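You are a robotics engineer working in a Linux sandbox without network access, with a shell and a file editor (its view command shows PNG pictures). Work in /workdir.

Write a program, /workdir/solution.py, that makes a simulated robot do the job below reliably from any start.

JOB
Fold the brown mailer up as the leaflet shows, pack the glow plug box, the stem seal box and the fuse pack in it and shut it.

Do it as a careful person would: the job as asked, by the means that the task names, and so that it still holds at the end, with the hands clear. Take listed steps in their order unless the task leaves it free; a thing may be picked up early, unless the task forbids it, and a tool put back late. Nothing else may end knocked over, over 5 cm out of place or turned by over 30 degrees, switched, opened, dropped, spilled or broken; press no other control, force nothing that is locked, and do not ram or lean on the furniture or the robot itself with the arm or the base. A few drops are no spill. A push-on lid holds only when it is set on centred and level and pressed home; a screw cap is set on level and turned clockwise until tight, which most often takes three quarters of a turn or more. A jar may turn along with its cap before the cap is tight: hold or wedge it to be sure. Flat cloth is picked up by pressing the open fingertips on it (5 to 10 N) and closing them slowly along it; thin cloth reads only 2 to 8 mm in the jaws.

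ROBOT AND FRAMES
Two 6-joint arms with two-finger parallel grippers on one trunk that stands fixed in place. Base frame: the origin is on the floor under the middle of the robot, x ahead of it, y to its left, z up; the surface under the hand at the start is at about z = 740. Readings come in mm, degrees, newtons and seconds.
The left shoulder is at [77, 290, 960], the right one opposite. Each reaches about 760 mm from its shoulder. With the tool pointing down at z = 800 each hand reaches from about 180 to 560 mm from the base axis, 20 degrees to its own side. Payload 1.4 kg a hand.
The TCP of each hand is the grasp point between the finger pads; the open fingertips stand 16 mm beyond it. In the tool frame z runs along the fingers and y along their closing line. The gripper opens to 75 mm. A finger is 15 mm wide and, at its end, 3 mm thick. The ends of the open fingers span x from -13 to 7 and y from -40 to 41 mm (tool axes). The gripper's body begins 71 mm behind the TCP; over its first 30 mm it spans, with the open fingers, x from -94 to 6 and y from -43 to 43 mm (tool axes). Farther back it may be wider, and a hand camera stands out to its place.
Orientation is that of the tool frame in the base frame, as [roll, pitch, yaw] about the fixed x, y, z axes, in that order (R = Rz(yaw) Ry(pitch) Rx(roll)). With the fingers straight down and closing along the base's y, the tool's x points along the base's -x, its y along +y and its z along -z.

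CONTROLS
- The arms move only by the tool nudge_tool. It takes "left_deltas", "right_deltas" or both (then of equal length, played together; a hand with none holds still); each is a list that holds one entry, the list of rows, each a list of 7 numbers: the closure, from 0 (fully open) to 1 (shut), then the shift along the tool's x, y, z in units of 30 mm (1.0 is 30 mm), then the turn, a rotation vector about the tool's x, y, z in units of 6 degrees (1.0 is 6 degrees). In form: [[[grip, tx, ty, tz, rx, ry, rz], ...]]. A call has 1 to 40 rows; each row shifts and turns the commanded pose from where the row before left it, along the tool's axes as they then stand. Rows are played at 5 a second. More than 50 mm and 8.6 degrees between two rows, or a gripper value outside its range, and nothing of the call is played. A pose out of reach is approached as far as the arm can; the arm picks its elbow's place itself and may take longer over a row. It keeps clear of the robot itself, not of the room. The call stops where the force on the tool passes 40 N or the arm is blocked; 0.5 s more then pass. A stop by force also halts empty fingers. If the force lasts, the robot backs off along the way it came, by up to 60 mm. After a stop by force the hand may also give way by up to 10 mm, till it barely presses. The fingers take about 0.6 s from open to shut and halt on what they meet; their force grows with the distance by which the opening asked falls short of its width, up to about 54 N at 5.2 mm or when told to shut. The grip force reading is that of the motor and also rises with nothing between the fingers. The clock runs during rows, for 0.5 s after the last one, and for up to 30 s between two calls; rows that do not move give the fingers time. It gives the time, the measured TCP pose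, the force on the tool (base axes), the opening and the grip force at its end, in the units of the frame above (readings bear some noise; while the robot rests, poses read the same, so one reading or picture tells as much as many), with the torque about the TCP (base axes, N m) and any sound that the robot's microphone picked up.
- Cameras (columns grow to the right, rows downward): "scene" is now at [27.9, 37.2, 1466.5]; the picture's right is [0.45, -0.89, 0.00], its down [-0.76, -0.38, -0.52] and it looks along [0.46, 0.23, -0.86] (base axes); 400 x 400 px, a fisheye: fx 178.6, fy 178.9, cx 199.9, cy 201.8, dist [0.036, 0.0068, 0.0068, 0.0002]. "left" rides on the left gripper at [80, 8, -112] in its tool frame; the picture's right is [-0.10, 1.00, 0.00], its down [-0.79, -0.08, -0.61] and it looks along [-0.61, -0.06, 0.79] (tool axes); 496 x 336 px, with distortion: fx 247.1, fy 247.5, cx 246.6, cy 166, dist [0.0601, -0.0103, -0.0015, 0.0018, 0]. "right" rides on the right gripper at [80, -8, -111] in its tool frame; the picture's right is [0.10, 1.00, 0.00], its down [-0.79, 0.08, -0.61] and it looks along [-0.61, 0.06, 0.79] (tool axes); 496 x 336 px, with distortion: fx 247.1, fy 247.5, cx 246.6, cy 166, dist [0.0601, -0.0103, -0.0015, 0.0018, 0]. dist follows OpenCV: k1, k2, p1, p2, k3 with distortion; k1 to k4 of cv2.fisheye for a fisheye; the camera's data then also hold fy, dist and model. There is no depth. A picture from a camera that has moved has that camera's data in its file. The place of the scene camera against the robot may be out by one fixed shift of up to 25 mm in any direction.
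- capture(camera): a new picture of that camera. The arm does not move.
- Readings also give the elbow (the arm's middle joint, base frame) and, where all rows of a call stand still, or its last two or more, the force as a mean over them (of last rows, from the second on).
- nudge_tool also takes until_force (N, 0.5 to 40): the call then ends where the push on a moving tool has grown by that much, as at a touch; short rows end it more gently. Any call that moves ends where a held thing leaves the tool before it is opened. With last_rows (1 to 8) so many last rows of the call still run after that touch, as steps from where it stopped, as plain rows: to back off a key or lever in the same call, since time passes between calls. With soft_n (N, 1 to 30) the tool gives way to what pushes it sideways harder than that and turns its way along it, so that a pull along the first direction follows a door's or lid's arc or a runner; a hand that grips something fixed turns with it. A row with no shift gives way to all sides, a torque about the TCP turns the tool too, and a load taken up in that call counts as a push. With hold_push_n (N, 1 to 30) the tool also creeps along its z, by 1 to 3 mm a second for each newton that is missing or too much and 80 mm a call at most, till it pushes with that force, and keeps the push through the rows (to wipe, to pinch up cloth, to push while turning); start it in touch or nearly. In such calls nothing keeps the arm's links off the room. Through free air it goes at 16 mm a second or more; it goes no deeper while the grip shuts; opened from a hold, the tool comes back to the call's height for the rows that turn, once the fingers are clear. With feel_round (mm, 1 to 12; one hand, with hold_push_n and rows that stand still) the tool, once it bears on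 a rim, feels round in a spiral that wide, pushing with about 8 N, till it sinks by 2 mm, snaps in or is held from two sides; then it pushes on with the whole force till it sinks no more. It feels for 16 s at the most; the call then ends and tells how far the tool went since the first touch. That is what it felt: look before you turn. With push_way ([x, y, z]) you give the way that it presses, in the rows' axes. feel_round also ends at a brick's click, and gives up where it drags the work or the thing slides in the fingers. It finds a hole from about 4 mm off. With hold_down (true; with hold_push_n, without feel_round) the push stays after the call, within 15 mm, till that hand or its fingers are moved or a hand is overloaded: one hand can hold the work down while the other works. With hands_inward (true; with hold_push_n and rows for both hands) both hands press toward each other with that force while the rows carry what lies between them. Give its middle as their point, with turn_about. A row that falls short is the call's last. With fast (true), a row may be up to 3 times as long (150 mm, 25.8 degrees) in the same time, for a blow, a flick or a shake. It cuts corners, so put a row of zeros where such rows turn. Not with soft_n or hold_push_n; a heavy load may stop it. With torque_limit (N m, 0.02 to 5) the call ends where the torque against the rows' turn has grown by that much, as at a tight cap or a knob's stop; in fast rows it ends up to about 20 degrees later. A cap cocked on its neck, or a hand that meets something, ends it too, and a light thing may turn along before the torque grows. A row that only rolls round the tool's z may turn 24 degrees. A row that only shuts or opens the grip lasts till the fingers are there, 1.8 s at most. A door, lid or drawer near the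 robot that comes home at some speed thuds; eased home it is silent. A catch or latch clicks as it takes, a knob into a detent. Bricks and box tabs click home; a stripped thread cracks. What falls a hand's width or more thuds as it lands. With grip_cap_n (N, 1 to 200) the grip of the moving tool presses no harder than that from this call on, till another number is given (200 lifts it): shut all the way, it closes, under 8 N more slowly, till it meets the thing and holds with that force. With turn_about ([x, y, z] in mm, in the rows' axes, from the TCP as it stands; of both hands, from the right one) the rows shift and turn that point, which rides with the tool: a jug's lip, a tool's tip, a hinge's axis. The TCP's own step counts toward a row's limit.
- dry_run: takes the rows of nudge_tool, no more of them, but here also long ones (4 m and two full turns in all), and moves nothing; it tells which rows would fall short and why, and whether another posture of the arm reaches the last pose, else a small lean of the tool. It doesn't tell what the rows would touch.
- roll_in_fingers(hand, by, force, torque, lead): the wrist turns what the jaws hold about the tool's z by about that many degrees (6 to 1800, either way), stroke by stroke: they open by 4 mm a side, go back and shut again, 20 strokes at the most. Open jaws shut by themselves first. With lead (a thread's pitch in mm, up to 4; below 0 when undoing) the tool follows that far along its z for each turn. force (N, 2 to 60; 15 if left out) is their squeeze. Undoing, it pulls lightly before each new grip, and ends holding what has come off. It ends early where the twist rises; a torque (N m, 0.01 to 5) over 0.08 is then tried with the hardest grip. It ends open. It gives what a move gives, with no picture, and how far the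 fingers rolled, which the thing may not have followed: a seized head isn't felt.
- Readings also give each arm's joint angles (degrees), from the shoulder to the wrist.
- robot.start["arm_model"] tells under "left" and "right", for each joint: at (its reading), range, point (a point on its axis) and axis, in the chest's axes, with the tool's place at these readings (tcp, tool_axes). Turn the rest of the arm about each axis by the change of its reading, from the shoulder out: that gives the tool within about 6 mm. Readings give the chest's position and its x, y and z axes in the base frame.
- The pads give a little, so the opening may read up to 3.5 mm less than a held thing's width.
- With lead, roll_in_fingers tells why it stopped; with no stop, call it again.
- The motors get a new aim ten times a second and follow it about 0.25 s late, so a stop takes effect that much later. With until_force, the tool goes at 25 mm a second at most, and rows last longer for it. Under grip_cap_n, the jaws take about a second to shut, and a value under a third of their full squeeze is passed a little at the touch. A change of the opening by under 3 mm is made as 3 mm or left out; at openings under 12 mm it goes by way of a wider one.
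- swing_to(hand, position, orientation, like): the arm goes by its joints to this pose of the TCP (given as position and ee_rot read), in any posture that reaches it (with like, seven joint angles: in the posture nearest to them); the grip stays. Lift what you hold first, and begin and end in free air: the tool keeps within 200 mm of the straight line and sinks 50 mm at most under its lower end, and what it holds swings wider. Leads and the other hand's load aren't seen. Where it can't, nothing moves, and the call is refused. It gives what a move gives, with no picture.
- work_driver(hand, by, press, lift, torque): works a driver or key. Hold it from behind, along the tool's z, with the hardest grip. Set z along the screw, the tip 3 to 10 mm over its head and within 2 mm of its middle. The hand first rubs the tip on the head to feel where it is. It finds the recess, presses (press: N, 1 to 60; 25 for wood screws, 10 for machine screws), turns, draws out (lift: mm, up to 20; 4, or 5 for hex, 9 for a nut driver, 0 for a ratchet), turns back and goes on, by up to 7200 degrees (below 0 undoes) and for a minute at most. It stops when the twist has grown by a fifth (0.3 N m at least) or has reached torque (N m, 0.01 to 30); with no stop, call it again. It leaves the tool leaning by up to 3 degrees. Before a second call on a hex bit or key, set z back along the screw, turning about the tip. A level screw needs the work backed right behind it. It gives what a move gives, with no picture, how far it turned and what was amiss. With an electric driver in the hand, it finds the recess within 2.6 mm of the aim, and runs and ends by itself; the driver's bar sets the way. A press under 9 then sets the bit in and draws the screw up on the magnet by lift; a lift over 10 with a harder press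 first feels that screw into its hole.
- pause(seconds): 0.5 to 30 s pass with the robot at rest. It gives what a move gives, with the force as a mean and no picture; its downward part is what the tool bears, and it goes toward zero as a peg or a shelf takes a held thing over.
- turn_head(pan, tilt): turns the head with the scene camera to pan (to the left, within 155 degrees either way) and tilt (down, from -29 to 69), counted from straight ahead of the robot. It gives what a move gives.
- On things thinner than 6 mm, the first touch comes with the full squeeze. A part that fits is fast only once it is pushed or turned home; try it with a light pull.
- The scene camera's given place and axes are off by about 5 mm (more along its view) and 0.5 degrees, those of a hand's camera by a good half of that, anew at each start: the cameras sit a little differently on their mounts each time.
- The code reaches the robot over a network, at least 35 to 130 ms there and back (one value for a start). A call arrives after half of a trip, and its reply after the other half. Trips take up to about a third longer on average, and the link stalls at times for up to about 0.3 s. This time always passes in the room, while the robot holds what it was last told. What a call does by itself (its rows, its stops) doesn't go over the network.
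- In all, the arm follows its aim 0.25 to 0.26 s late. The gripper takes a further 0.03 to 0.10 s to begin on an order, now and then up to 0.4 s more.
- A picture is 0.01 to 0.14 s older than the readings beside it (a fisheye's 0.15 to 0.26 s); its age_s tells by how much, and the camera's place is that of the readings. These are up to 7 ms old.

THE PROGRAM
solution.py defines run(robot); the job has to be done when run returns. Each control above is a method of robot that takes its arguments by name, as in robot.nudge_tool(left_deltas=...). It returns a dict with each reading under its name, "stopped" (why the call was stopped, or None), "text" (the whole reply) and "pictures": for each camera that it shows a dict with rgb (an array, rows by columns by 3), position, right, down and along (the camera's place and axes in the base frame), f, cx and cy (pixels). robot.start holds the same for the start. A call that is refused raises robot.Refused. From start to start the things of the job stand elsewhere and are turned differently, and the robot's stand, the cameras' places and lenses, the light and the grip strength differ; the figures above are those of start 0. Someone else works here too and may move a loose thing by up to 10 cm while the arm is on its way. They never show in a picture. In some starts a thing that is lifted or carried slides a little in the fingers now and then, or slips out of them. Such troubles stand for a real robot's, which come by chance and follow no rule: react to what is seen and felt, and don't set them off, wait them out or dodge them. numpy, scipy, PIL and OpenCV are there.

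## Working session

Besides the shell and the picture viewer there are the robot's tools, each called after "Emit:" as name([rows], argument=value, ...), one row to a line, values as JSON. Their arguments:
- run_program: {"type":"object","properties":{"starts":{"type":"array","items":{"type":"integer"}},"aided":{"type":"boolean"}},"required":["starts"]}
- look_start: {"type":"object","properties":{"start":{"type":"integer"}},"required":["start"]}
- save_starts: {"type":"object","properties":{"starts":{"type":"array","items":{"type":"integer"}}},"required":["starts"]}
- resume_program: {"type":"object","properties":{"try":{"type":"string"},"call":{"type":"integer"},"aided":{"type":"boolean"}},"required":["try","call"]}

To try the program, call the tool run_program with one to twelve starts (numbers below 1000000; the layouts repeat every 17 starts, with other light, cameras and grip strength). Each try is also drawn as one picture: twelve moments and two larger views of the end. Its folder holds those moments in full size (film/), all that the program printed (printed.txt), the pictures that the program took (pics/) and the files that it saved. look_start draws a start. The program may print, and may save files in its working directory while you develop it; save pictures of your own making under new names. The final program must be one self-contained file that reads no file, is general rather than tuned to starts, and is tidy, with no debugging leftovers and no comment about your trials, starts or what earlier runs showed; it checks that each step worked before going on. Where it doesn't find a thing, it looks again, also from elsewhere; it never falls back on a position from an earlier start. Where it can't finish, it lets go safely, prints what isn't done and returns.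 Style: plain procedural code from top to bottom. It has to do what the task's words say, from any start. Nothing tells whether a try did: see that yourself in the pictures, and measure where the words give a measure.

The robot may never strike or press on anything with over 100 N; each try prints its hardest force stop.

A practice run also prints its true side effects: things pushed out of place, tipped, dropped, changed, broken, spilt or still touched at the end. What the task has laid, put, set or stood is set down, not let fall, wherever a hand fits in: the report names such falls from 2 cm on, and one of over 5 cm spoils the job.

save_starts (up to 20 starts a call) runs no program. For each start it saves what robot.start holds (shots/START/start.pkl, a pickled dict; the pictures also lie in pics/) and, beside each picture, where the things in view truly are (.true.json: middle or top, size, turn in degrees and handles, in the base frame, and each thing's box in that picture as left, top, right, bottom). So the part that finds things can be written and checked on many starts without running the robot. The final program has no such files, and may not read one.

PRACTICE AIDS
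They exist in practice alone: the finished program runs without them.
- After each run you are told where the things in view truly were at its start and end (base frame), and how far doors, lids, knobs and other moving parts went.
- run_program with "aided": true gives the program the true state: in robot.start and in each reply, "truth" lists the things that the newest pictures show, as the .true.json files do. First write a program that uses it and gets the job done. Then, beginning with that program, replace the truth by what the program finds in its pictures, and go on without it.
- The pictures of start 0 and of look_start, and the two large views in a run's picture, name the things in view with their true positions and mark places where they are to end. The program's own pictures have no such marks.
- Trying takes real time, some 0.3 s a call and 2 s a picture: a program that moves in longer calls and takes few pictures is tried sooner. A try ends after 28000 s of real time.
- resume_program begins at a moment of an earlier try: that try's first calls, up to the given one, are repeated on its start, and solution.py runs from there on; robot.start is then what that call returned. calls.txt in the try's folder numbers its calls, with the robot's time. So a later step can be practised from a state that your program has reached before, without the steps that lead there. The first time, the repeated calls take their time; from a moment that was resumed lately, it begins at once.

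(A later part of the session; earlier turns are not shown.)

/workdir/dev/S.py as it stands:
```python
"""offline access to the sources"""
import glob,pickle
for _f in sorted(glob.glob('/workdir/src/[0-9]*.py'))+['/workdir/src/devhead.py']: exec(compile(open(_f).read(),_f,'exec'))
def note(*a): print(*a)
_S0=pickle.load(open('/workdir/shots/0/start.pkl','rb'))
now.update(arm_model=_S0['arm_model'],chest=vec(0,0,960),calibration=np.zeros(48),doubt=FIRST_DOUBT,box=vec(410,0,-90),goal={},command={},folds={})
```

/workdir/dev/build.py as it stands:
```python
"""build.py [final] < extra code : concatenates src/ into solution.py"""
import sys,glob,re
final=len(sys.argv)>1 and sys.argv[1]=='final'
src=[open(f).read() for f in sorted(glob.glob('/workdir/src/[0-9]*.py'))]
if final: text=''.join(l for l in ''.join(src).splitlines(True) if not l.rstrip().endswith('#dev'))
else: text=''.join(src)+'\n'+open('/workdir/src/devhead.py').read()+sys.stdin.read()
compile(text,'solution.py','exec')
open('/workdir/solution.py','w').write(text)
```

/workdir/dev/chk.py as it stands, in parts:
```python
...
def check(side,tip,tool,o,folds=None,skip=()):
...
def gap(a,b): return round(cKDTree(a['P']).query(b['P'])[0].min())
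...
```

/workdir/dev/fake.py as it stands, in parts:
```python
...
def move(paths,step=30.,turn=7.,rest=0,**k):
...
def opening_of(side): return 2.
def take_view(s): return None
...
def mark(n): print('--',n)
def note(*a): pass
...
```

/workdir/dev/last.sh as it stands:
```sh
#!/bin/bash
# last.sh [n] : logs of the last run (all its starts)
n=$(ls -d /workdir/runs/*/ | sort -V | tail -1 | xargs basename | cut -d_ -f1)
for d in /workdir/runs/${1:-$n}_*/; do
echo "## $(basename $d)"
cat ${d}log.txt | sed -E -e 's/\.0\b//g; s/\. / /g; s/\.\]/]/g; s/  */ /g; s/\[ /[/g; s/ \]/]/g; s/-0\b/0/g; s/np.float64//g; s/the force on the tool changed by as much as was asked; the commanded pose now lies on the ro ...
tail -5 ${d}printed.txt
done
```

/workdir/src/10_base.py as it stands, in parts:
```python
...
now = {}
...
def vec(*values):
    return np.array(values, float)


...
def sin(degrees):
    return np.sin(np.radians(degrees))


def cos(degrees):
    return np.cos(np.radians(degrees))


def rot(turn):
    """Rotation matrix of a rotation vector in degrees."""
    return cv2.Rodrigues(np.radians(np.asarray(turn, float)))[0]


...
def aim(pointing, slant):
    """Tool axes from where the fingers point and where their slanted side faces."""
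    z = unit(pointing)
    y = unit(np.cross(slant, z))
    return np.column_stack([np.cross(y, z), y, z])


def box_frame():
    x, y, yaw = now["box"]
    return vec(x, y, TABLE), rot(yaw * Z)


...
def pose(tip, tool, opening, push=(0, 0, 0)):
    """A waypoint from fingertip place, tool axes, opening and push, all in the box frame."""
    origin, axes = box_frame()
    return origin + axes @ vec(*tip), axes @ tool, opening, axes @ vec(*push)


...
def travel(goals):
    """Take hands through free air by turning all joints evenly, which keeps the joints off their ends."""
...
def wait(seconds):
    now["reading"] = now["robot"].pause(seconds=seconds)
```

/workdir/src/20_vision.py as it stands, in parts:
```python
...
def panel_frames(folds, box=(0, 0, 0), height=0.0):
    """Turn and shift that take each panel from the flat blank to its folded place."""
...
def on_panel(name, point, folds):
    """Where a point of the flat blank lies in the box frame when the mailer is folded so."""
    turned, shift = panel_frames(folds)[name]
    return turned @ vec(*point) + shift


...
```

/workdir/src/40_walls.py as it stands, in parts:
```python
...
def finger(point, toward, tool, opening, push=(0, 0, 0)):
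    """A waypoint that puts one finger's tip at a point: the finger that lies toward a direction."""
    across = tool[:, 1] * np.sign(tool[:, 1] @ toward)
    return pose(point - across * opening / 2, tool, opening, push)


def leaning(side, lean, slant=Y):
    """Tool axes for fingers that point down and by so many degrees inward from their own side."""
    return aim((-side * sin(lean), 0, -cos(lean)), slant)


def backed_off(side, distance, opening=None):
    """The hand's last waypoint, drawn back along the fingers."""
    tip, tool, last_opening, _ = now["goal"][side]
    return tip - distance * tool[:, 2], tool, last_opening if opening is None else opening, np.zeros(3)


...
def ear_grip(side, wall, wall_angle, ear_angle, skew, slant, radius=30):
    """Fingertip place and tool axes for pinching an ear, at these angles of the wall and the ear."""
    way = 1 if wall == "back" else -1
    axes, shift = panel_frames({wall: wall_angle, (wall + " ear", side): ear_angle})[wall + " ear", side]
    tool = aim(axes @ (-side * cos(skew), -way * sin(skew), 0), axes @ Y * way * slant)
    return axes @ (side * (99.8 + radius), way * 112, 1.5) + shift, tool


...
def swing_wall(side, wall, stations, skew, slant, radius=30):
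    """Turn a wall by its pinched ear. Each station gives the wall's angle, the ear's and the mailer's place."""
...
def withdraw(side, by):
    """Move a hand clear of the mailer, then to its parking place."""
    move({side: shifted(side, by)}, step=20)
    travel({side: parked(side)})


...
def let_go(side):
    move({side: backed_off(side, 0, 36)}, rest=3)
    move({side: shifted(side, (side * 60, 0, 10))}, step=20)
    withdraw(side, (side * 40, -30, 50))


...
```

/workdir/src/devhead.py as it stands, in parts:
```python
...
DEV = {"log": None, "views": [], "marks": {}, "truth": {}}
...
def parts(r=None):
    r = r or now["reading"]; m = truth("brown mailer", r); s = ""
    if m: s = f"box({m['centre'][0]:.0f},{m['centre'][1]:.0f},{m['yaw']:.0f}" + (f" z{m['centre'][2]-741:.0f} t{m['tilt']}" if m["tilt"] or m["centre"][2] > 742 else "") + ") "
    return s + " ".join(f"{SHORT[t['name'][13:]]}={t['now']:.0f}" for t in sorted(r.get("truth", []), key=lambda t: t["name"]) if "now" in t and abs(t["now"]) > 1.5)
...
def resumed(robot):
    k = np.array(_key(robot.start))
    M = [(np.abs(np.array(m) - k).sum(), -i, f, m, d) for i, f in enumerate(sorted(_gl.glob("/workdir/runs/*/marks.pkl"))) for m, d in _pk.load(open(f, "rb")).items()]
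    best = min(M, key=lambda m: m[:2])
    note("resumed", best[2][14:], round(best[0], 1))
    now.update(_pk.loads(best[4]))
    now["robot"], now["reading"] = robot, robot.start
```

```bash
cd /workdir/dev && cat > t.py <<'E'
from chk import *
def sweep(side,wall,B,phi,lean,az,roll,rho=45,h=28):
    way=1 if wall=='back' else -1
    R,t=panel_frames({wall:B})[wall]
    u,v,w=side*X,R@Y*way,R@Z
    tip=R@vec(side*99.8,way*(61.5+h),1.5)+t+rho*(cos(phi)*u+sin(phi)*w)+6*(sin(phi)*u-cos(phi)*w)
    tail=cos(az)*u+sin(az)*w;p=-sin(lean)*tail-cos(lean)*v
    sl=(-w*cos(az)+u*sin(az))*cos(roll)+(sin(lean)*v-cos(lean)*tail)*sin(roll)
    return tip,aim(p,sl)
if __name__=='__main__':
  now['box']=vec(365,0,-90)
  for phi,lean,az in ((-20,48,0),(0,48,0),(30,48,10),(60,45,25),(90,40,40),(125,35,55),(160,30,60),(160,35,70),(165,25,50)):
    s=''
    for B in (62,79):
        tip,tool=sweep(1,'back',B,phi,lean,az,0)
        o=check(1,tip,tool,0,{'back':B,'front':90,('back ear',1):max(phi,0)},[('back ear',1)])
        s+=f" | m{o['m']}j{o['j']} z{o['z']} x{o['x']} {o['hits']}"
    print(phi,lean,az,s)
  for phi,lean in ((-25,36),(0,36),(45,36),(90,36),(130,36),(160,36)):
    tip,tool=sweep(1,'front',90,phi,lean,0,90)
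    o=check(1,tip,tool,0,{'back':79,'front':90,('front ear',1):max(phi,0),('back ear',1):85},[('front ear',1)])
    h=check(-1,vec(-70,-61.5,55),leaning(-1,30,X),3,{'back':79,'front':90,('front ear',-1):85},['front'])
    print(phi,f" | m{o['m']}j{o['j']} z{o['z']} x{o['x']} {o['hits']} holder m{h['m']}j{h['j']} x{h['x']} {h['hits'][0]} gap {gap(o,h)}")
E
python3 t.py
```

```text
-20 48 0  | m2j3 z-11 x390 [(14, 'back ear+', 'fin+'), (23, 'wing+', 'body')] | m36j3 z26 x355 [(14, 'back ear+', 'fin+'), (23, 'wing+', 'body')]
0 48 0  | m8j3 z-4 x377 [(6, 'back ear+', 'fin+'), (23, 'wing+', 'body')] | m38j3 z28 x340 [(6, 'back ear+', 'fin+'), (23, 'wing+', 'body')]
30 48 10  | m32j3 z15 x340 [(9, 'back ear+', 'fin+'), (22, 'wing+', 'body')] | m41j4 z36 x299 [(9, 'back ear+', 'fin+'), (22, 'wing+', 'body')]
60 45 25  | m48j4 z40 x310 [(11, 'back ear+', 'fin+'), (17, 'wing+', 'body')] | m50j4 z49 x264 [(11, 'back ear+', 'fin+'), (17, 'wing+', 'body')]
90 40 40  | m57j5 z61 x302 [(11, 'wing+', 'body'), (12, 'back ear+', 'fin+')] | m45j2 z55 x252 [(11, 'wing+', 'body'), (12, 'back ear+', 'fin+')]
125 35 55  | m38j5 z65 x318 [(3, 'wing+', 'body'), (13, 'back ear+', 'fin+')] | m36j5 z58 x267 [(3, 'wing+', 'body'), (13, 'back ear+', 'fin+')]
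160 30 60  | m32j5 z59 x349 [(0, 'wing+', 'fin+'), (3, 'lid', 'body')] | m30j5 z57 x298 [(0, 'wing+', 'fin+'), (3, 'lid', 'body')]
160 35 70  | m20j5 z61 x348 [(0, 'wing+', 'body'), (15, 'back', 'tip+')] | m18j5 z56 x293 [(0, 'wing+', 'body'), (15, 'back', 'tip+')]
165 25 50  | m38j3 z55 x355 [(0, 'back', 'fin+'), (0, 'back ear+', 'fin+')] | m41j5 z56 x303 [(0, 'back', 'fin+'), (0, 'back ear+', 'fin+')]
-25  | m28j2 z52 x236 [(14, 'front ear+', 'fin-'), (30, 'outer+', 'tip-')] holder m44j2 x260 (6, 'front', 'fin-') gap 135
0  | m32j2 z52 x254 [(4, 'front ear+', 'fin-'), (23, 'outer+', 'tip-')] holder m44j2 x260 (6, 'front', 'fin-') gap 142
45  | m41j2 z52 x288 [(7, 'front ear+', 'fin-'), (23, 'outer+', 'tip-')] holder m44j2 x260 (6, 'front', 'fin-') gap 133
90  | m47j2 z52 x306 [(4, 'front ear+', 'fin+'), (22, 'back ear+', 'tip-')] holder m44j2 x260 (6, 'front', 'fin-') gap 103
130  | m47j2 z52 x299 [(1, 'front ear+', 'fin+'), (21, 'front', 'fin+')] holder m44j2 x260 (6, 'front', 'fin-') gap 74
160  | m45j2 z52 x282 [(0, 'front ear+', 'fin+'), (2, 'front', 'fin+')] holder m44j2 x260 (6, 'front', 'fin-') gap 59
```

```bash
cd /workdir/dev && cat > t.py <<'E'
from chk import *
def sweep(side,wall,B,phi,lean,az,rho=45,h=30):
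    way=1 if wall=='back' else -1
    tip=on_panel((wall+' ear',side),(side*(99.8+rho),way*(61.5+h),-4.5),{wall:B,(wall+' ear',side):phi})
    tail=cos(az)*side*X-sin(az)*Y
    return tip,aim(-sin(lean)*tail-cos(lean)*Z,Y*cos(az)+side*X*sin(az))
now['box']=vec(365,0,-90)
for phi,lean,az in ((-22,48,0),(0,48,0),(30,48,5),(60,46,15),(90,45,30),(125,45,42),(160,42,50),(160,48,45),(160,50,35),(160,40,40)):
    s=''
    for B in (62,80):
        tip,tool=sweep(1,'back',B,phi,lean,az)
        o=check(1,tip,tool,0,{'back':B,'front':90,('back ear',1):max(phi,0)},[('back ear',1)])
        s+=f" | m{o['m']}j{o['j']} z{o['z']} {o['hits']}"
    h=check(-1,vec(-70,-61.5,55),leaning(-1,30,X),3)
    print(phi,lean,az,s,gap(o,h))
E
python3 t.py
```

```text
-22 48 0  | m40j4 z32 [(3, 'back ear+', 'fin+'), (16, 'wing+', 'body')] | m40j4 z42 [(10, 'back ear+', 'fin+'), (18, 'wing+', 'body')] 226
0 48 0  | m40j4 z40 [(7, 'back ear+', 'fin+'), (18, 'wing+', 'body')] | m40j4 z45 [(7, 'back ear+', 'fin+'), (21, 'wing+', 'body')] 223
30 48 5  | m41j4 z51 [(10, 'back ear+', 'fin+'), (19, 'wing+', 'body')] | m41j4 z49 [(10, 'back ear+', 'fin+'), (18, 'wing+', 'body')] 211
60 46 15  | m46j4 z61 [(15, 'back ear+', 'fin+'), (19, 'wing+', 'body')] | m46j4 z53 [(11, 'wing+', 'body'), (13, 'back ear+', 'fin+')] 186
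90 45 30  | m42j2 z66 [(20, 'back ear+', 'fin+'), (27, 'wing+', 'body')] | m38j2 z55 [(11, 'wing+', 'body'), (17, 'back ear+', 'fin+')] 150
125 45 42  | m36j2 z63 [(27, 'back ear+', 'fin+'), (31, 'wing+', 'body')] | m33j2 z54 [(4, 'wing+', 'body'), (21, 'front ear+', 'body')] 97
160 42 50  | m40j2 z56 [(15, 'back', 'tip+'), (19, 'wing+', 'body')] | m38j2 z53 [(0, 'wing+', 'body'), (13, 'back ear+', 'fin+')] 57
160 48 45  | m38j2 z53 [(15, 'back', 'tip+'), (17, 'wing+', 'body')] | m35j2 z50 [(0, 'wing+', 'body'), (12, 'back ear+', 'fin+')] 78
160 50 35  | m42j2 z52 [(5, 'wing+', 'fin+'), (14, 'back', 'tip-')] | m40j2 z49 [(0, 'wing+', 'body'), (7, 'back', 'fin+')] 105
160 40 40  | m47j2 z57 [(5, 'wing+', 'body'), (14, 'back', 'tip+')] | m44j2 z54 [(0, 'wing+', 'fin+'), (6, 'back ear+', 'fin+')] 75
```

```bash
cd /workdir/dev && cat > t.py <<'E'
from chk import *
for bx,yaw in ((400,-86),(430,-92),(440,-100)):
 for skew in (45,52):
  s='';now['box']=vec(bx,0,yaw)
  for th,phi in ((120,0),(135,-8),(145,-16),(155,-25),(165,-35),(172,-42)):
    tip,tool=ear_grip(-1,'back',th,phi,skew,-1,24)
    o=check(-1,tip,tool,3,{'back':th,('back ear',-1):phi},['back',('back ear',-1)])
    h=[x for x in o['hits'] if x[1][:5] not in('outer','inner','top-','back ','back')]
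    s+=f" | {th} m{o['m']}j{o['j']} z{o['z']} x{o['x']}"+(f" {h[0][1]}{h[0][0]}{h[0][2]}" if h and h[0][0]<8 else '')
  print(bx,yaw,skew,s)
E
python3 t.py
```

```text
400 -86 45  | 120 m20j5 z13 x300 | 135 m31j5 z12 x278 | 145 m32j2 z22 x260 | 155 m30j2 z37 x246 | 165 m26j2 z36 x237 | 172 m24j2 z30 x228
400 -86 52  | 120 m18j5 z25 x289 | 135 m28j5 z23 x263 | 145 m28j2 z30 x252 | 155 m25j2 z40 x237 | 165 m22j2 z34 x220 | 172 m17j3 z18 x204
430 -92 45  | 120 m27j5 z13 x360 | 135 m38j5 z12 x323 | 145 m46j4 z22 x305 | 155 m45j2 z37 x291 | 165 m40j2 z36 x282 | 172 m37j2 z30 x277
430 -92 52  | 120 m25j5 z25 x352 | 135 m35j5 z23 x320 | 145 m42j2 z30 x300 | 155 m39j2 z40 x286 | 165 m35j2 z34 x278 | 172 m29j3 z18 x260
440 -100 45  | 120 m38j5 z13 x390 | 135 m39j4 z12 x354 | 145 m41j4 z22 x336 | 155 m45j4 z37 x323 | 165 m50j4 z36 x314 | 172 m48j2 z30 x309
440 -100 52  | 120 m35j5 z25 x387 | 135 m44j5 z23 x348 | 145 m48j4 z30 x329 | 155 m51j4 z40 x316 | 165 m46j2 z34 x308 | 172 m39j3 z18 x305
```

```bash
cd /workdir && grep -n pause runs/036_start0/calls.txt | tail -6; python3 dev/build.py <<'E'
def run(robot):
    resumed(robot)
    b=now['box'].copy();th=now['folds']['back'];c=vec(430,0,-90)
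    st=[(th,0,*b),(105,0,*(b+c)/2),(125,0,*c),(140,-9,*c),(155,-20,*c),(165,-28,*c),(174,-35,*c)]
    for a,d in zip(st,st[1:]): swing_wall(-1,'back',[a,d],50,-1,24)
    take_view(0)
    swing_wall(-1,'back',st[:1:-1]+[(92,4,*c)],50,-1,24)
    let_go(-1)
    for i in range(3): wait(20);note(parts(robot.capture(camera='scene')))
E
```

```text
56:56 100.9 s pause
77:77 150.0 s pause
79:79 169.8 s pause
86:86 183.3 s pause
104:104 247.0 s pause
111:111 260.5 s pause
```

Emit:
resume_program(try="036_start0", call=77, aided=true)

```text
start 0: the program ran to its end; ended at 243 s after 18 calls; force stops 0; side effects: none; picture: runs/037_start0/film.png
truly, at the start (base frame, mm): brown mailer middle [425.0, 25.0, 741.0], turned -102.0 degrees; glow plug box middle [462.0, 378.0, 748.0], turned -87.0 degrees; brown mailer inside top [428.0, 24.0, 743.0], turned -102.0 degrees; stem seal box middle [365.0, -343.0, 748.0], turned 170.0 degrees; fuse pack middle [514.0, -360.0, 748.0], turned 35.0 degrees; brown mailer right inner wall middle [380.0, -190.0, 741.0], turned to 0.0 degrees (shut 90.0, open 0.0); brown mailer right wall top middle [388.0, -151.0, 741.0], turned to 0.0 degrees (shut 90.0, open 0.0); brown mailer left front ear middle [356.0, 170.0, 741.0], turned to -0.0 degrees (shut 90.0, open 0.0); brown mailer front wall middle [329.0, 45.0, 741.0], turned to 0.0 degrees (shut 90.0, open 0.0); brown mailer right outer wall middle [396.0, -112.0, 741.0], turned to 0.0 degrees (shut 90.0, open 0.0); brown mailer right front ear middle [304.0, -80.0, 741.0], turned to -0.0 degrees (shut 90.0, open 0.0); brown mailer left outer wall middle [453.0, 162.0, 741.0], turned to 0.0 degrees (shut 90.0, open 0.0); brown mailer right back ear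 middle [493.0, -120.0, 741.0], turned to 0.0 degrees (shut 90.0, open 0.0); brown mailer left wall top middle [461.0, 201.0, 741.0], turned to 0.0 degrees (shut 90.0, open 0.0); brown mailer left inner wall middle [469.0, 239.0, 741.0], turned to 0.0 degrees (shut 90.0, open 0.0); brown mailer left back ear middle [545.0, 130.0, 741.0], turned to 0.0 degrees (shut 90.0, open 0.0)
truly, at the end (base frame, mm): brown mailer middle [438.0, -7.0, 741.0], turned -86.0 degrees; glow plug box middle [462.0, 378.0, 748.0], turned -87.0 degrees; brown mailer inside top [442.0, -7.0, 743.0], turned -86.0 degrees; stem seal box middle [365.0, -343.0, 748.0], turned 170.0 degrees; fuse pack middle [514.0, -360.0, 748.0], turned 35.0 degrees; brown mailer left inner wall middle [422.0, 211.0, 744.0], turned to 0.9 degrees (shut 90.0, open 0.0); brown mailer right inner wall middle [453.0, -226.0, 742.0], turned to -0.1 degrees (shut 90.0, open 0.0); brown mailer right front ear middle [351.0, -141.0, 742.0], turned to 1.0 degrees (shut 90.0, open 0.0); brown mailer right wall top middle [451.0, -187.0, 742.0], turned to -0.2 degrees (shut 90.0, open 0.0)
truly, parts that move: brown mailer right inner wall turns from 90 (shut) to 0 (open) degrees: 0 at the start, -0.1 to 0 on the way, -0.1 at the end; brown mailer right wall top turns from 90 (shut) to 0 (open) degrees: 0 at the start, -0.2 to 0.1 on the way, -0.2 at the end; brown mailer left front ear turns from 90 (shut) to 0 (open) degrees: -0 at the start, -0 to 4 on the way, 1.6 at the end; brown mailer front wall turns from 90 (shut) to 0 (open) degrees: 0 at the start, 0 to 12.6 on the way, 12.6 at the end; brown mailer right outer wall turns from 90 (shut) to 0 (open) degrees: 0 at the start, -0.1 to 0.2 on the way,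 0.2 at the end; brown mailer right front ear turns from 90 (shut) to 0 (open) degrees: -0 at the start, -0 to 1 on the way, 1 at the end; brown mailer left outer wall turns from 90 (shut) to 0 (open) degrees: 0 at the start, 0 to 6.9 on the way, 0.8 at the end; brown mailer right back ear turns from 90 (shut) to 0 (open) degrees: 0 at the start, -31.3 to 48.1 on the way, -7.9 at the end
```

```bash
cd /workdir && dev/last.sh | grep -v "travel\|drag_\|withdraw" | cut -c1-150
```

```text
## 037_start0
resumed 036_start0/marks.pkl 0.9
153 swing_wall l[-125 43 47] e[-1 -6 -3] F[0 -2 1] o2 | box(397,0,-91 z8 t3) B=100 F=2 Lfe=2 Lo=2 Rbe=22
155 swing_wall l[-123 27 43] e[1 -5 0] F[0 0 -3] o2 | box(422,-5,-90 z12 t4) B=120 Lfe=2 Rbe=18
158 swing_wall l[-121 22 41] e[3 -3 4] F[0 0 -4] o2 | box(419,-7,-92 z10 t5) B=132 F=4 Lbe=-6 Lfe=2 Lo=2 Rbe=8
160 swing_wall l[-116 17 42] e[6 -2 12] F[2 1 -9] o2 | box(414,-9,-95 z8 t7) B=143 F=7 Lbe=-13 Lo=2 Rbe=-12
162 swing_wall l[-108 14 48] e[13 -2 23] F[7 1 -16] o3 | box(411,-15,-95 z13 t11) B=147 F=11 Lbe=-20 Lo=3 Rbe=-23
164 swing_wall l[-104 15 51] e[16 2 31] F[6 1 -17] o4 | box(406,-20,-98 z21 t13) B=150 F=13 Lbe=-28 Lfe=4 Lo=7 Rbe=-31
172 swing_wall l[-126 58 49] e[-3 0 -3] F[-1 4 -2] o2 | B=92 Lfe=2 Li=4 Lo=2 Rbe=-8
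174 let_go l[-125 58 51] e[-1 0 -1] F[0 1 0] o36 | B=82 Lbe=-8 Lfe=2 Rbe=-8
176 let_go l[-186 60 61] e[-2 2 -1] F[0 0 -1] o36 | B=82 Lbe=-8 Lfe=2 Rbe=-8
box(438,-7,-86) 
box(438,-7,-86) 
box(438,-7,-86) 
```

```bash
cd /workdir
cat > src/50_sides.py <<'E'


# ---------------------------------------------------------------- ears and side walls

def front_grip(side, angle, along, clear=0.0):
    """Fingertip place and tool axes for pinching the front wall's top edge near one end."""
    axes, shift = panel_frames({"front": angle})["front"]
    tool = aim(axes @ (-side * sin(28), cos(28), 0), -side * X)
    return axes @ (side * along, -114, 1.5) + shift - clear * tool[:, 2], tool


def hold_front(side, along):
    """Pinch the front wall and set it upright. That holds the whole mailer."""
    angle = now["folds"]["front"]
    tip, tool = front_grip(side, angle, along, 45)
    travel({side: pose(tip + vec(side * 80, 0, 70), tool, 40)})
    move({side: [pose(tip, tool, 40), pose(*front_grip(side, angle, along), 40)]}, step=12, rest=1)
    move({side: pose(*front_grip(side, angle, along), 0)}, rest=4)
    note("hold", opening_of(side))  #dev
    move({side: pose(*front_grip(side, 90, along), 0)}, turn=4, rest=1)
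    now["folds"]["front"] = 88


def release_front(side):
    move({side: backed_off(side, 0, 40)}, rest=3)
    move({side: backed_off(side, 50)}, step=15)
    withdraw(side, (side * 60, 0, 50))


def ear_pusher(side, wall, angle, wall_angle):
    """A waypoint with the shut fingers against the outside of an ear that stands at this angle."""
    way = 1 if wall == "back" else -1
    tip = on_panel((wall + " ear", side), (side * 145, way * 91.5, -4.5), {wall: wall_angle, (wall + " ear", side): angle})
    if wall == "front":
        return pose(tip, leaning(side, 36, -side * X), 0)
    swing = np.interp(angle, (20, 90, 150), (0, 30, 46))
    tail = cos(swing) * side * X - sin(swing) * Y
    return pose(tip, aim(-sin(47) * tail - cos(47) * Z, cos(swing) * Y + sin(swing) * side * X), 0)


def fold_ear(side, wall):
    """Sweep an ear inward, far enough that it springs back to square."""
    upright = now["folds"][wall]
    start = ear_pusher(side, wall, -24, upright)
    travel({side: (start[0] + box_frame()[1] @ (side * 110, 0, 70), *start[1:])})
    move({side: [(start[0] + box_frame()[1] @ (side * 45, 0, 10), *start[1:]), start]}, step=20)
    for a in (40,80,110,135,150,162):  #dev
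        move({side: [ear_pusher(side, wall, x, upright) for x in (a-15,a)]}, step=6, rest=1)  #dev
    move({side: [ear_pusher(side, wall, angle, upright) for angle in range(150, 50, -15)]}, step=10)
    now["folds"][wall + " ear", side] = 84
    withdraw(side, (side * 80, 0, 50))
E
python3 - <<'E'
s=open('/workdir/src/50_sides.py').read()
s=s.replace("""    for a in (40,80,110,135,150,162):  #dev
        move({side: [ear_pusher(side, wall, x, upright) for x in (a-15,a)]}, step=6, rest=1)  #dev
""","""    move({side: [ear_pusher(side, wall, angle, upright) for angle in range(-10, 100, 12)]}, step=6, rest=1)
    move({side: [ear_pusher(side, wall, angle, upright) for angle in range(110, 171, 12)]}, step=6, rest=3)
""")
open('/workdir/src/50_sides.py','w').write(s)
E
cd dev && cat > t.py <<'E'
from fake import *
start((391,0,-93),{'front':74,'back':70})
for s in (1,-1):
    hold_front(-s,70);fold_ear(s,'back');fold_ear(s,'front');release_front(-s)
E
python3 t.py; grep -n "" ../src/50_sides.py | sed -n '15,16p;45,52p' | cut -c1-80
```

```text
hold_front:18  l front:5fin-
hold_front:20  l front:5fin-
fold_ear:45  r m14j3
fold_ear:46  r back ear+:7fin+
fold_ear:47  r back ear+:2fin+
fold_ear:48  r wing+:0body
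fold_ear:49  r wing+:4body
withdraw:77  r m13j3
fold_ear:47  r front ear+:5fin-
fold_ear:48  r front:0fin+ front ear+:6fin+
fold_ear:49  r front:4fin+ front ear+:6fin+
withdraw:77  r m13j3
withdraw:77  l m13j3
hold_front:18  r front:5fin-
hold_front:20  r front:5fin-
fold_ear:45  l m9j3
fold_ear:46  l m14j3 back ear-:7fin-
fold_ear:47  l back ear-:2fin-
fold_ear:48  l wing-:0body
fold_ear:49  l wing-:4body
withdraw:77  l m13j3
fold_ear:47  l front ear-:5fin+
fold_ear:48  l front:0fin- front ear-:6fin-
fold_ear:49  l front:4fin- front ear-:6fin-
withdraw:77  l m13j3
withdraw:77  r m13j3
15:    tip, tool = front_grip(side, angle, along, 45)
16:    travel({side: pose(tip + vec(side * 80, 0, 70), tool, 40)})
45:    travel({side: (start[0] + box_frame()[1] @ (side * 110, 0, 70), *start[1:
46:    move({side: [(start[0] + box_frame()[1] @ (side * 45, 0, 10), *start[1:])
47:    move({side: [ear_pusher(side, wall, angle, upright) for angle in range(-1
48:    move({side: [ear_pusher(side, wall, angle, upright) for angle in range(11
49:    move({side: [ear_pusher(side, wall, angle, upright) for angle in range(15
50:    now["folds"][wall + " ear", side] = 84
51:    withdraw(side, (side * 80, 0, 50))
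```

```bash
cd /workdir && python3 dev/build.py <<'E'
def run(robot):
    resumed(robot)
    for s in (1,-1):
        hold_front(-s,70);fold_ear(s,'back');fold_ear(s,'front');take_view(0)
        mark('ears')
        if s>0: release_front(-s)
E
```

```text
(no output)
```

Emit:
resume_program(try="036_start0", call=111, aided=true)

```text
start 0: the program ran to its end; ended at 390 s after 44 calls; force stops 0; side effects: parts mailer front is still touched; picture: runs/038_start0/film.png
truly, at the start (base frame, mm): brown mailer middle [425.0, 25.0, 741.0], turned -102.0 degrees; glow plug box middle [462.0, 378.0, 748.0], turned -87.0 degrees; brown mailer inside top [428.0, 24.0, 743.0], turned -102.0 degrees; stem seal box middle [365.0, -343.0, 748.0], turned 170.0 degrees; fuse pack middle [514.0, -360.0, 748.0], turned 35.0 degrees; brown mailer right inner wall middle [380.0, -190.0, 741.0], turned to 0.0 degrees (shut 90.0, open 0.0); brown mailer right wall top middle [388.0, -151.0, 741.0], turned to 0.0 degrees (shut 90.0, open 0.0); brown mailer left front ear middle [356.0, 170.0, 741.0], turned to -0.0 degrees (shut 90.0, open 0.0); brown mailer front wall middle [329.0, 45.0, 741.0], turned to 0.0 degrees (shut 90.0, open 0.0); brown mailer right outer wall middle [396.0, -112.0, 741.0], turned to 0.0 degrees (shut 90.0, open 0.0); brown mailer right front ear middle [304.0, -80.0, 741.0], turned to -0.0 degrees (shut 90.0, open 0.0); brown mailer left outer wall middle [453.0, 162.0, 741.0], turned to 0.0 degrees (shut 90.0, open 0.0); brown mailer right back ear middle [493.0, -120.0, 741.0], turned to 0.0 degrees (shut 90.0, open 0.0); brown mailer left wall top middle [461.0, 201.0, 741.0], turned to 0.0 degrees (shut 90.0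, open 0.0); brown mailer left inner wall middle [469.0, 239.0, 741.0], turned to 0.0 degrees (shut 90.0, open 0.0); brown mailer left back ear middle [545.0, 130.0, 741.0], turned to 0.0 degrees (shut 90.0, open 0.0)
truly, at the end (base frame, mm): brown mailer middle [398.0, -3.0, 742.0], turned -93.0 degrees; glow plug box middle [462.0, 378.0, 748.0], turned -87.0 degrees; brown mailer inside top [402.0, -3.0, 743.0], turned -93.0 degrees; stem seal box middle [365.0, -343.0, 748.0], turned 170.0 degrees; brown mailer right front ear middle [359.0, -102.0, 777.0], turned to 88.5 degrees (shut 90.0, open 0.0); brown mailer front wall middle [336.0, -1.0, 778.0], turned to 88.5 degrees (shut 90.0, open 0.0); brown mailer right outer wall middle [392.0, -143.0, 742.0], turned to 0.1 degrees (shut 90.0, open 0.0); brown mailer right back ear middle [442.0, -109.0, 784.0], turned to 81.6 degrees (shut 90.0, open 0.0); brown mailer back wall middle [473.0, -7.0, 776.0], turned to 68.6 degrees (shut 90.0, open 0.0); brown mailer right inner wall middle [388.0, -222.0, 742.0], turned to 0.0 degrees (shut 90.0, open 0.0); brown mailer left front ear middle [368.0, 98.0, 778.0], turned to 89.2 degrees (shut 90.0, open 0.0); brown mailer right lid wing middle [503.0, -128.0, 865.0], turned to 0.0 degrees (shut 90.0, open 0.0); brown mailer lid middle [508.0, -8.0, 865.0], turned to -0.2 degrees (shut 90.0, open 0.0); brown mailer left outer wall middle [404.0, 137.0, 742.0], turned to 0.2 degrees (shut 90.0, open 0.0); brown mailer left back ear middle [471.0, 120.0, 777.0], turned to 15.8 degrees (shut 90.0, open 0.0); brown mailer tuck flap middle [542.0, -10.0, 952.0], turned to -0.0 degrees (shut 90.0, open 0.0)
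truly, parts that move: brown mailer right inner wall turns from 90 (shut) to 0 (open) degrees: 0 at the start, 0 to 1.1 on the way, 0 at the end; brown mailer right wall top turns from 90 (shut) to 0 (open) degrees: 0 at the start, 0 to 0 on the way, 0 at the end; brown mailer left front ear turns from 90 (shut) to 0 (open) degrees: -0 at the start, -0 to 166.1 on the way, 89.2 at the end; brown mailer front wall turns from 90 (shut) to 0 (open) degrees: 0 at the start, 0 to 127.2 on the way, 88.5 at the end; brown mailer right outer wall turns from 90 (shut) to 0 (open) degrees: 0 at the start, 0 to 2.4 on the way, 0.1 at the end; brown mailer right front ear turns from 90 (shut) to 0 (open) degrees: -0 at the start, -4.7 to 165.7 on the way, 88.5 at the end; brown mailer left outer wall turns from 90 (shut) to 0 (open) degrees: 0 at the start, -1.3 to 0.4 on the way, 0.2 at the end; brown mailer right back ear turns from 90 (shut) to 0 (open) degrees: 0 at the start, 0 to 155.8 on the way, 81.6 at the end
```

```bash
cd /workdir && dev/last.sh | grep -v "travel\|drag_\|withdraw" | cut -c1-150
```

```text
## 038_start0
resumed 036_start0/marks.pkl 1
269 hold_front l[-73 -80 52] e[-3 -4 0] F[2 3 -1] o40 | box(394,-3,-94) B=68 F=75 Rfe=5
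271 hold_front l[-72 -78 53] e[-2 -2 1] F[1 -1 -1] o2 | box(394,-3,-94) B=68 F=74 Rfe=5
hold 2.5
273 hold_front l[-71 -57 57] e[-1 5 3] F[1 3 -1] o2 | box(402,-4,-93 z1 t1) B=68 F=87 Rfe=5
278 fold_ear r[140 94 24] e[1 -1 3] F[0 4 -1] o0 | box(400,-4,-93 z1 t1) B=68 F=88 Rbe=11 Rfe=5
283 fold_ear r[102 26 44] e[3 -3 -2] F[-2 -2 2] o0 | box(394,-4,-94) B=70 F=89 Rbe=94 Rfe=5
286 fold_ear r[57 55 35] e[1 -4 0] F[-2 4 -2] o0 | box(396,-3,-93) B=56 F=89 Rbe=156 Rfe=5
290 fold_ear r[128 43 44] e[1 5 2] F[0 3 -1] o0 | box(396,-3,-93) B=56 F=89 Rbe=82 Rfe=5
301 fold_ear r[139 -91 32] e[0 -4 2] F[-1 2 0] o0 | box(396,-3,-93) B=56 F=89 Rbe=82 Rfe=5
306 fold_ear r[103 -23 34] e[3 -6 1] F[-3 4 0] o0 | box(402,0,-92) B=56 F=89 Rbe=82 Rfe=97
310 fold_ear r[59 -45 33] e[2 4 1] F[0 -5 2] o0 | box(396,-1,-93) B=57 F=89 Rbe=82 Rfe=166
313 fold_ear r[129 -26 33] e[1 1 0] F[1 -3 2] o0 | box(395,-1,-93) B=57 F=89 Rbe=82 Rfe=89
=== MARK ears t 320.8 box(395,-2,-93) B=57 F=89 Rbe=82
323 release_fron l[-73 -63 55] e[-3 -2 1] F[0 -1 0] o39 | box(395,-2,-93) B=57 F=75 Rbe=82
324 release_fron l[-95 -60 97] e[-1 1 -2] F[-1 0 2] o39 | box(395,-1,-93) B=58 F=75 Rbe=82
339 hold_front r[71 -66 57] e[1 -3 3] F[-1 1 -2] o40 | box(395,-1,-93) B=58 F=75 Rbe=82
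341 hold_front r[70 -65 57] e[0 -2 3] F[-1 0 -3] o2 | box(395,-3,-93) B=59 F=88 Rbe=82
hold 2.5
342 hold_front r[68 -59 58] e[-2 3 4] F[-1 3 -1] o2 | box(400,0,-93) B=59 F=88 Rbe=82
347 fold_ear l[-147 94 17] e[-8 0 -4] F[4 4 0] o0 | box(399,-6,-95) B=59 F=90 Lbe=-3 Rbe=82
352 fold_ear l[-101 25 44] e[-2 -4 -1] F[1 -3 2] o0 | box(396,-4,-93) B=69 F=89 Lbe=16 Rbe=82
355 fold_ear l[-58 56 35] e[-2 -3 1] F[2 2 -2] o0 | box(396,-4,-93) B=69 F=89 Lbe=16 Rbe=82
359 fold_ear l[-130 43 42] e[-3 5 0] F[-1 2 -1] o0 | box(396,-4,-93) B=69 F=89 Lbe=16 Rbe=82
370 fold_ear l[-140 -91 33] e[-1 -5 3] F[1 0 -2] o0 | box(396,-4,-93) B=69 F=89 Lbe=16 Rbe=82
375 fold_ear l[-105 -20 34] e[-5 -3 1] F[3 3 -2] o0 | box(400,-5,-94) B=69 F=89 Lbe=16 Lfe=90 Rbe=82
378 fold_ear l[-61 -45 32] e[-4 4 0] F[2 -4 1] o0 | box(397,-3,-92) B=69 F=88 Lbe=16 Lfe=166 Rbe=82
382 fold_ear l[-130 -29 31] e[-3 -3 -1] F[0 -2 2] o0 | box(398,-3,-92) B=69 F=88 Lbe=16 Lfe=89 Rbe=82
=== MARK ears t 389.7 box(398,-3,-93) B=69 F=88 Lbe=16 Lfe=89
```

```bash
cd /workdir && cat >> src/50_sides.py <<'E'


def side_tool(side, lean):
    """Tool axes that shut across a side wall, lean out to that side, and keep clear of the lid."""
    axes = rot(-side * lean * -Y) @ rot(22 * X)
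    return aim(axes @ -Z, axes @ Y)


def inner_wall_point(side, outer, curl, depth=44):
    """A point on the outside of the inner side wall, when the side is raised and curled so far."""
    return on_panel(("inner", side), (side * (183 + depth), -8, 0),
                    {("outer", side): outer, ("top", side): curl / 2, ("inner", side): curl / 2})


def roll_side(side, along):
    """Raise a side wall against the ears, roll its inner half over them and press the tabs home."""
    inward, low = -side * X, side_tool(side, 62)
    tip, tool = front_grip(-side, 90, along)
    travel({side: pose((side * 330, -8, 90), low, 0)})
    move({side: pose((side * 275, -8, 16), low, 0), -side: pose(tip + 15 * Z, rot(side * 5 * -Y) @ tool, 0)}, step=20, rest=2)
    move({side: pose((side * 225, -8, 16), low, 0)}, step=12)
    move({side: pose(inner_wall_point(side, 15, 10), low, 0), -side: pose(tip, tool, 0)}, step=8)
    path = [finger(inner_wall_point(side, outer, curl), inward, side_tool(side, lean), opening)
            for outer, curl, lean, opening in [(25, 17, 62, 0), (35, 24, 60, 0), (45, 30, 55, 0), (55, 37, 48, 0),
                                               (65, 44, 40, 0), (75, 51, 30, 0), (85, 58, 20, 0), (92, 66, 12, 0),
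                                               (92, 80, 5, 20), (92, 92, 0, 45), (92, 100, 0, 70)]]
    for k in (0,3,6,8):  #dev
        move({side: path[k:k+3 if k!=6 else 8]}, step=8, rest=1)  #dev
    upright = side_tool(side, 0)
    path = [finger(vec(side * x, -8, z), inward, upright, opening)
            for x, z, opening in [(53, 56, 68), (55, 44, 52), (62, 34, 44), (72, 27, 34), (84, 23, 22), (94, 22, 10), (99, 22, 0)]]
    for p in path:  #dev
        move({side: p}, step=5, rest=2)  #dev
    take_view(side)
    move({side: backed_off(side, 0, 34)}, rest=2)
    move({side: backed_off(side, 80)}, step=15)
    now["folds"].update({("outer", side): 90, ("top", side): 90, ("inner", side): 90})
    withdraw(side, (side * 80, 0, 30))
E
cd dev && cat > t.py <<'E'
from fake import *
F={'front':74,'back':80}
for s in (1,-1): F['front ear',s]=F['back ear',s]=85
start((395,0,-92),F)
for s in (1,-1):
    print(side_tool(s,62)[:,2]);hold_front(-s,62);roll_side(s,62);release_front(-s)
E
python3 t.py; grep -n "" ../src/50_sides.py | sed -n '69,86p' | cut -c1-60; grep -n pause ../runs/038_start0/calls.txt | tail -2
```

```text
[-0.8  0.4 -0.4]
hold_front:18  l front:5fin-
hold_front:20  l front:5fin-
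roll_side:71  r z10
roll_side:72  r z10
roll_side:73  l front:5fin-
roll_side:79  gap44
roll_side:84  r front ear+:3fin-
roll_side:84  r front ear+:0fin-
roll_side:84  r front ear+:0fin- back ear+:6fin-
roll_side:84  r front ear+:0fin- back ear+:6fin-
roll_side:84  r front ear+:0fin- back ear+:5fin-
roll_side:84  r front ear+:2fin- back ear+:6fin-
roll_side:87  r x210
withdraw:77  r m13j3
withdraw:77  l m13j3
[ 0.8  0.4 -0.4]
hold_front:18  r front:5fin-
hold_front:20  r front:5fin-
roll_side:71  l z10
roll_side:72  l z10
roll_side:73  r front:5fin-
roll_side:79  gap44
roll_side:84  l front ear-:3fin+
roll_side:84  l front ear-:0fin+
roll_side:84  l front ear-:0fin+ back ear-:6fin+
roll_side:84  l front ear-:0fin+ back ear-:6fin+
roll_side:84  l front ear-:0fin+ back ear-:5fin+
roll_side:84  l front ear-:2fin+ back ear-:6fin+
withdraw:77  l m13j3
withdraw:77  r m13j3
69:    tip, tool = front_grip(-side, 90, along)
70:    travel({side: pose((side * 330, -8, 90), low, 0)})
71:    move({side: pose((side * 275, -8, 16), low, 0), -side
72:    move({side: pose((side * 225, -8, 16), low, 0)}, step
73:    move({side: pose(inner_wall_point(side, 15, 10), low,
74:    path = [finger(inner_wall_point(side, outer, curl), i
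75:            for outer, curl, lean, opening in [(25, 17, 6
76:                                               (65, 44, 4
77:                                               (92, 80, 5
78:    for k in (0,3,6,8):  #dev
79:        move({side: path[k:k+3 if k!=6 else 8]}, step=8, 
80:    upright = side_tool(side, 0)
81:    path = [finger(vec(side * x, -8, z), inward, upright,
82:            for x, z, opening in [(53, 56, 68), (55, 44, 
83:    for p in path:  #dev
84:        move({side: p}, step=5, rest=2)  #dev
85:    take_view(side)
86:    move({side: backed_off(side, 0, 34)}, rest=2)
131:131 320.8 s pause
155:155 389.7 s pause
```

```bash
cd /workdir && python3 dev/build.py <<'E'
def run(robot):
    resumed(robot)
    DEV['strict']=0
    roll_side(1,70);take_view(0)
E
```

```text
(no output)
```

Emit:
resume_program(try="038_start0", call=131, aided=true)

```text
start 0: the program ran to its end; ended at 359 s after 21 calls; force stops 5, the hardest at 51 N; side effects: parts mailer front is still touched; picture: runs/039_start0/film.png
truly, at the start (base frame, mm): brown mailer middle [425.0, 25.0, 741.0], turned -102.0 degrees; glow plug box middle [462.0, 378.0, 748.0], turned -87.0 degrees; brown mailer inside top [428.0, 24.0, 743.0], turned -102.0 degrees; stem seal box middle [365.0, -343.0, 748.0], turned 170.0 degrees; fuse pack middle [514.0, -360.0, 748.0], turned 35.0 degrees; brown mailer right inner wall middle [380.0, -190.0, 741.0], turned to 0.0 degrees (shut 90.0, open 0.0); brown mailer right wall top middle [388.0, -151.0, 741.0], turned to 0.0 degrees (shut 90.0, open 0.0); brown mailer left front ear middle [356.0, 170.0, 741.0], turned to -0.0 degrees (shut 90.0, open 0.0); brown mailer front wall middle [329.0, 45.0, 741.0], turned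 to 0.0 degrees (shut 90.0, open 0.0); brown mailer right outer wall middle [396.0, -112.0, 741.0], turned to 0.0 degrees (shut 90.0, open 0.0); brown mailer right front ear middle [304.0, -80.0, 741.0], turned to -0.0 degrees (shut 90.0, open 0.0); brown mailer left outer wall middle [453.0, 162.0, 741.0], turned to 0.0 degrees (shut 90.0, open 0.0); brown mailer right back ear middle [493.0, -120.0, 741.0], turned to 0.0 degrees (shut 90.0, open 0.0); brown mailer left wall top middle [461.0, 201.0, 741.0], turned to 0.0 degrees (shut 90.0, open 0.0); brown mailer left inner wall middle [469.0, 239.0, 741.0], turned to 0.0 degrees (shut 90.0, open 0.0); brown mailer left back ear middle [545.0, 130.0, 741.0], turned to 0.0 degrees (shut 90.0, open 0.0)
truly, at the end (base frame, mm): brown mailer middle [396.0, 6.0, 742.0], turned -93.0 degrees; glow plug box middle [462.0, 378.0, 748.0], turned -87.0 degrees; brown mailer inside top [400.0, 6.0, 743.0], turned -93.0 degrees; stem seal box middle [378.0, -313.0, 748.0], turned 149.0 degrees; fuse pack middle [514.0, -360.0, 748.0], turned 35.0 degrees; brown mailer left front ear middle [341.0, 137.0, 777.0], turned to 0.6 degrees (shut 90.0, open 0.0); brown mailer front wall middle [335.0, 9.0, 778.0], turned to 89.5 degrees (shut 90.0, open 0.0); brown mailer left outer wall middle [403.0, 146.0, 742.0], turned to 0.4 degrees (shut 90.0, open 0.0); brown mailer left wall top middle [405.0, 186.0, 742.0], turned to 0.6 degrees (shut 90.0, open 0.0); brown mailer left back ear middle [480.0, 130.0, 773.0], turned to 0.4 degrees (shut 90.0, open 0.0); brown mailer back wall middle [475.0, 3.0, 774.0], turned to 62.5 degrees (shut 90.0, open 0.0); brown mailer left inner wall middle [407.0, 225.0, 743.0], turned to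 0.5 degrees (shut 90.0, open 0.0); brown mailer lid middle [520.0, 0.0, 859.0], turned to -0.6 degrees (shut 90.0, open 0.0); brown mailer right inner wall middle [391.0, -120.0, 829.0], turned to 65.3 degrees (shut 90.0, open 0.0); brown mailer right outer wall middle [391.0, -120.0, 770.0], turned to 50.4 degrees (shut 90.0, open 0.0); brown mailer tuck flap middle [563.0, -2.0, 941.0], turned to -0.0 degrees (shut 90.0, open 0.0)
truly, parts that move: brown mailer right inner wall turns from 90 (shut) to 0 (open) degrees: 0 at the start, 0 to 110.2 on the way, 65.3 at the end; brown mailer right wall top turns from 90 (shut) to 0 (open) degrees: 0 at the start, 0 to 43.5 on the way, 19.8 at the end; brown mailer left front ear turns from 90 (shut) to 0 (open) degrees: -0 at the start, -0 to 0.6 on the way, 0.6 at the end; brown mailer front wall turns from 90 (shut) to 0 (open) degrees: 0 at the start, 0 to 89.8 on the way, 89.5 at the end; brown mailer right outer wall turns from 90 (shut) to 0 (open) degrees: 0 at the start, 0 to 90.4 on the way, 50.4 at the end; brown mailer right front ear turns from 90 (shut) to 0 (open) degrees: -0 at the start, -0 to 89.8 on the way, 88.6 at the end; brown mailer left outer wall turns from 90 (shut) to 0 (open) degrees: 0 at the start, 0 to 2.1 on the way, 0.4 at the end; brown mailer right back ear turns from 90 (shut) to 0 (open) degrees: 0 at the start, 0 to 155.8 on the way, 77.1 at the end
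```

```bash
cd /workdir && dev/last.sh | grep -v "travel\|drag_" | cut -c1-170
```

```text
## 039_start0
resumed 038_start0/marks.pkl 0.9
326 roll_side r[277 -9 16] e[2 -1 0] F[1 1 -2] o0 l[-76 -61 66] e[-6 0 -3] F[0 0 2] o2 | box(396,-2,-93 z12 t5) B=57 F=86 Lo=2 Rbe=82
328 roll_side r[225 -13 18] e[0 -5 2] F[-2 -2 3] o0 | box(396,-2,-93 z12 t5) B=57 F=86 Lo=2 Rbe=82 Ro=4 Rt=2
329 roll_side r[222 -8 41] e[1 0 1] F[-1 -1 4] o0 l[-71 -62 57] e[-1 0 3] F[2 2 -1] o2 | box(397,-4,-93 z3 t1) B=57 F=89 Rbe=82 Ri=7 Ro=14 Rt=7
332 roll_side r[173 -8 102] e[2 0 1] F[-2 -2 2] o0 | box(397,-3,-93 z2 t1) B=57 F=89 Rbe=82 Ri=7 Ro=50 Rt=7
335 roll_side r[97 -9 118] e[1 -1 3] F[-2 -1 0] o0 | box(397,-2,-93 z2 t0) B=57 F=89 Rbe=90 Ri=5 Ro=90 Rt=6
338 roll_side r[61 -8 101] e[4 0 3] F[-5 3 -1] o0 | box(397,0,-93) B=57 F=89 Rbe=95 Ri=17 Ro=90 Rt=44
340 roll_side r[79 -6 75] e[-8 2 4] F[4 -2 -4] o70 | box(397,0,-93) B=57 F=89 Rbe=87 Ri=75 Ro=86 Rt=25
342 roll_side r[78 -6 63] e[-9 2 7] F[0 5 -6] o67 | box(397,-1,-93) B=58 F=89 Rbe=89 Ri=95 Ro=89 Rt=13
343 roll_side r[78 -8 57] e[-3 0 13] F[-4 5 -26] o54 | box(397,-1,-93) B=58 F=89 Rbe=90 Ri=101 Ro=90 Rt=10
344 roll_side r[77 -4 57] e[-7 4 23] F[-1 0 -8] o55 | box(398,-1,-93) B=59 F=89 Rbe=90 Ri=104 Ro=90 Rt=11 stops so far: 1, the hardest at 43 N stopped in row 5 (right han
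346 roll_side r[79 -1 54] e[-10 7 27] F[-3 1 -12] o50 | box(398,0,-93) B=60 F=89 Rbe=89 Ri=106 Ro=90 Rt=14 stops so far: 2, the hardest at 46 N stopped in row 7 (right ha
348 roll_side r[80 2 51] e[-15 10 28] F[-2 3 -6] o48 | box(398,0,-93) B=61 F=89 Rbe=90 Ri=109 Ro=90 Rt=15 stops so far: 3, the hardest at 51 N stopped in row 7 (right han
350 roll_side r[83 3 50] e[-16 11 28] F[-4 5 -19] o43 | box(398,0,-93) B=61 F=89 Rbe=90 Ri=110 Ro=90 Rt=16 stops so far: 4, the hardest at 51 N stopped in row 8 (right ha
352 roll_side r[83 2 50] e[-16 10 28] F[-4 5 -20] o41 | box(398,0,-93) B=62 F=89 Rbe=90 Ri=110 Ro=90 Rt=17 stops so far: 5, the hardest at 51 N stopped in row 6 (right ha
353 roll_side r[83 2 50] e[0 0 0] F[-5 5 -19] o40 | box(398,0,-93) B=62 F=89 Rbe=90 Rfe=90 Ri=110 Ro=90 Rt=17 stops so far: 5, the hardest at 51 N
355 roll_side r[92 -11 79] e[4 20 -43] F[-4 9 -19] o34 | box(395,7,-93) B=62 F=90 Rbe=81 Rfe=89 Ri=78 Ro=73 Rt=27 stops so far: 5, the hardest at 51 N stopped in row 5 (r
356 withdraw r[168 -2 103] e[-4 9 -6] F[1 -2 1] o34 | box(396,6,-93) B=62 F=90 Rbe=77 Rfe=89 Ri=65 Ro=50 Rt=20 stops so far: 5, the hardest at 51 N
```

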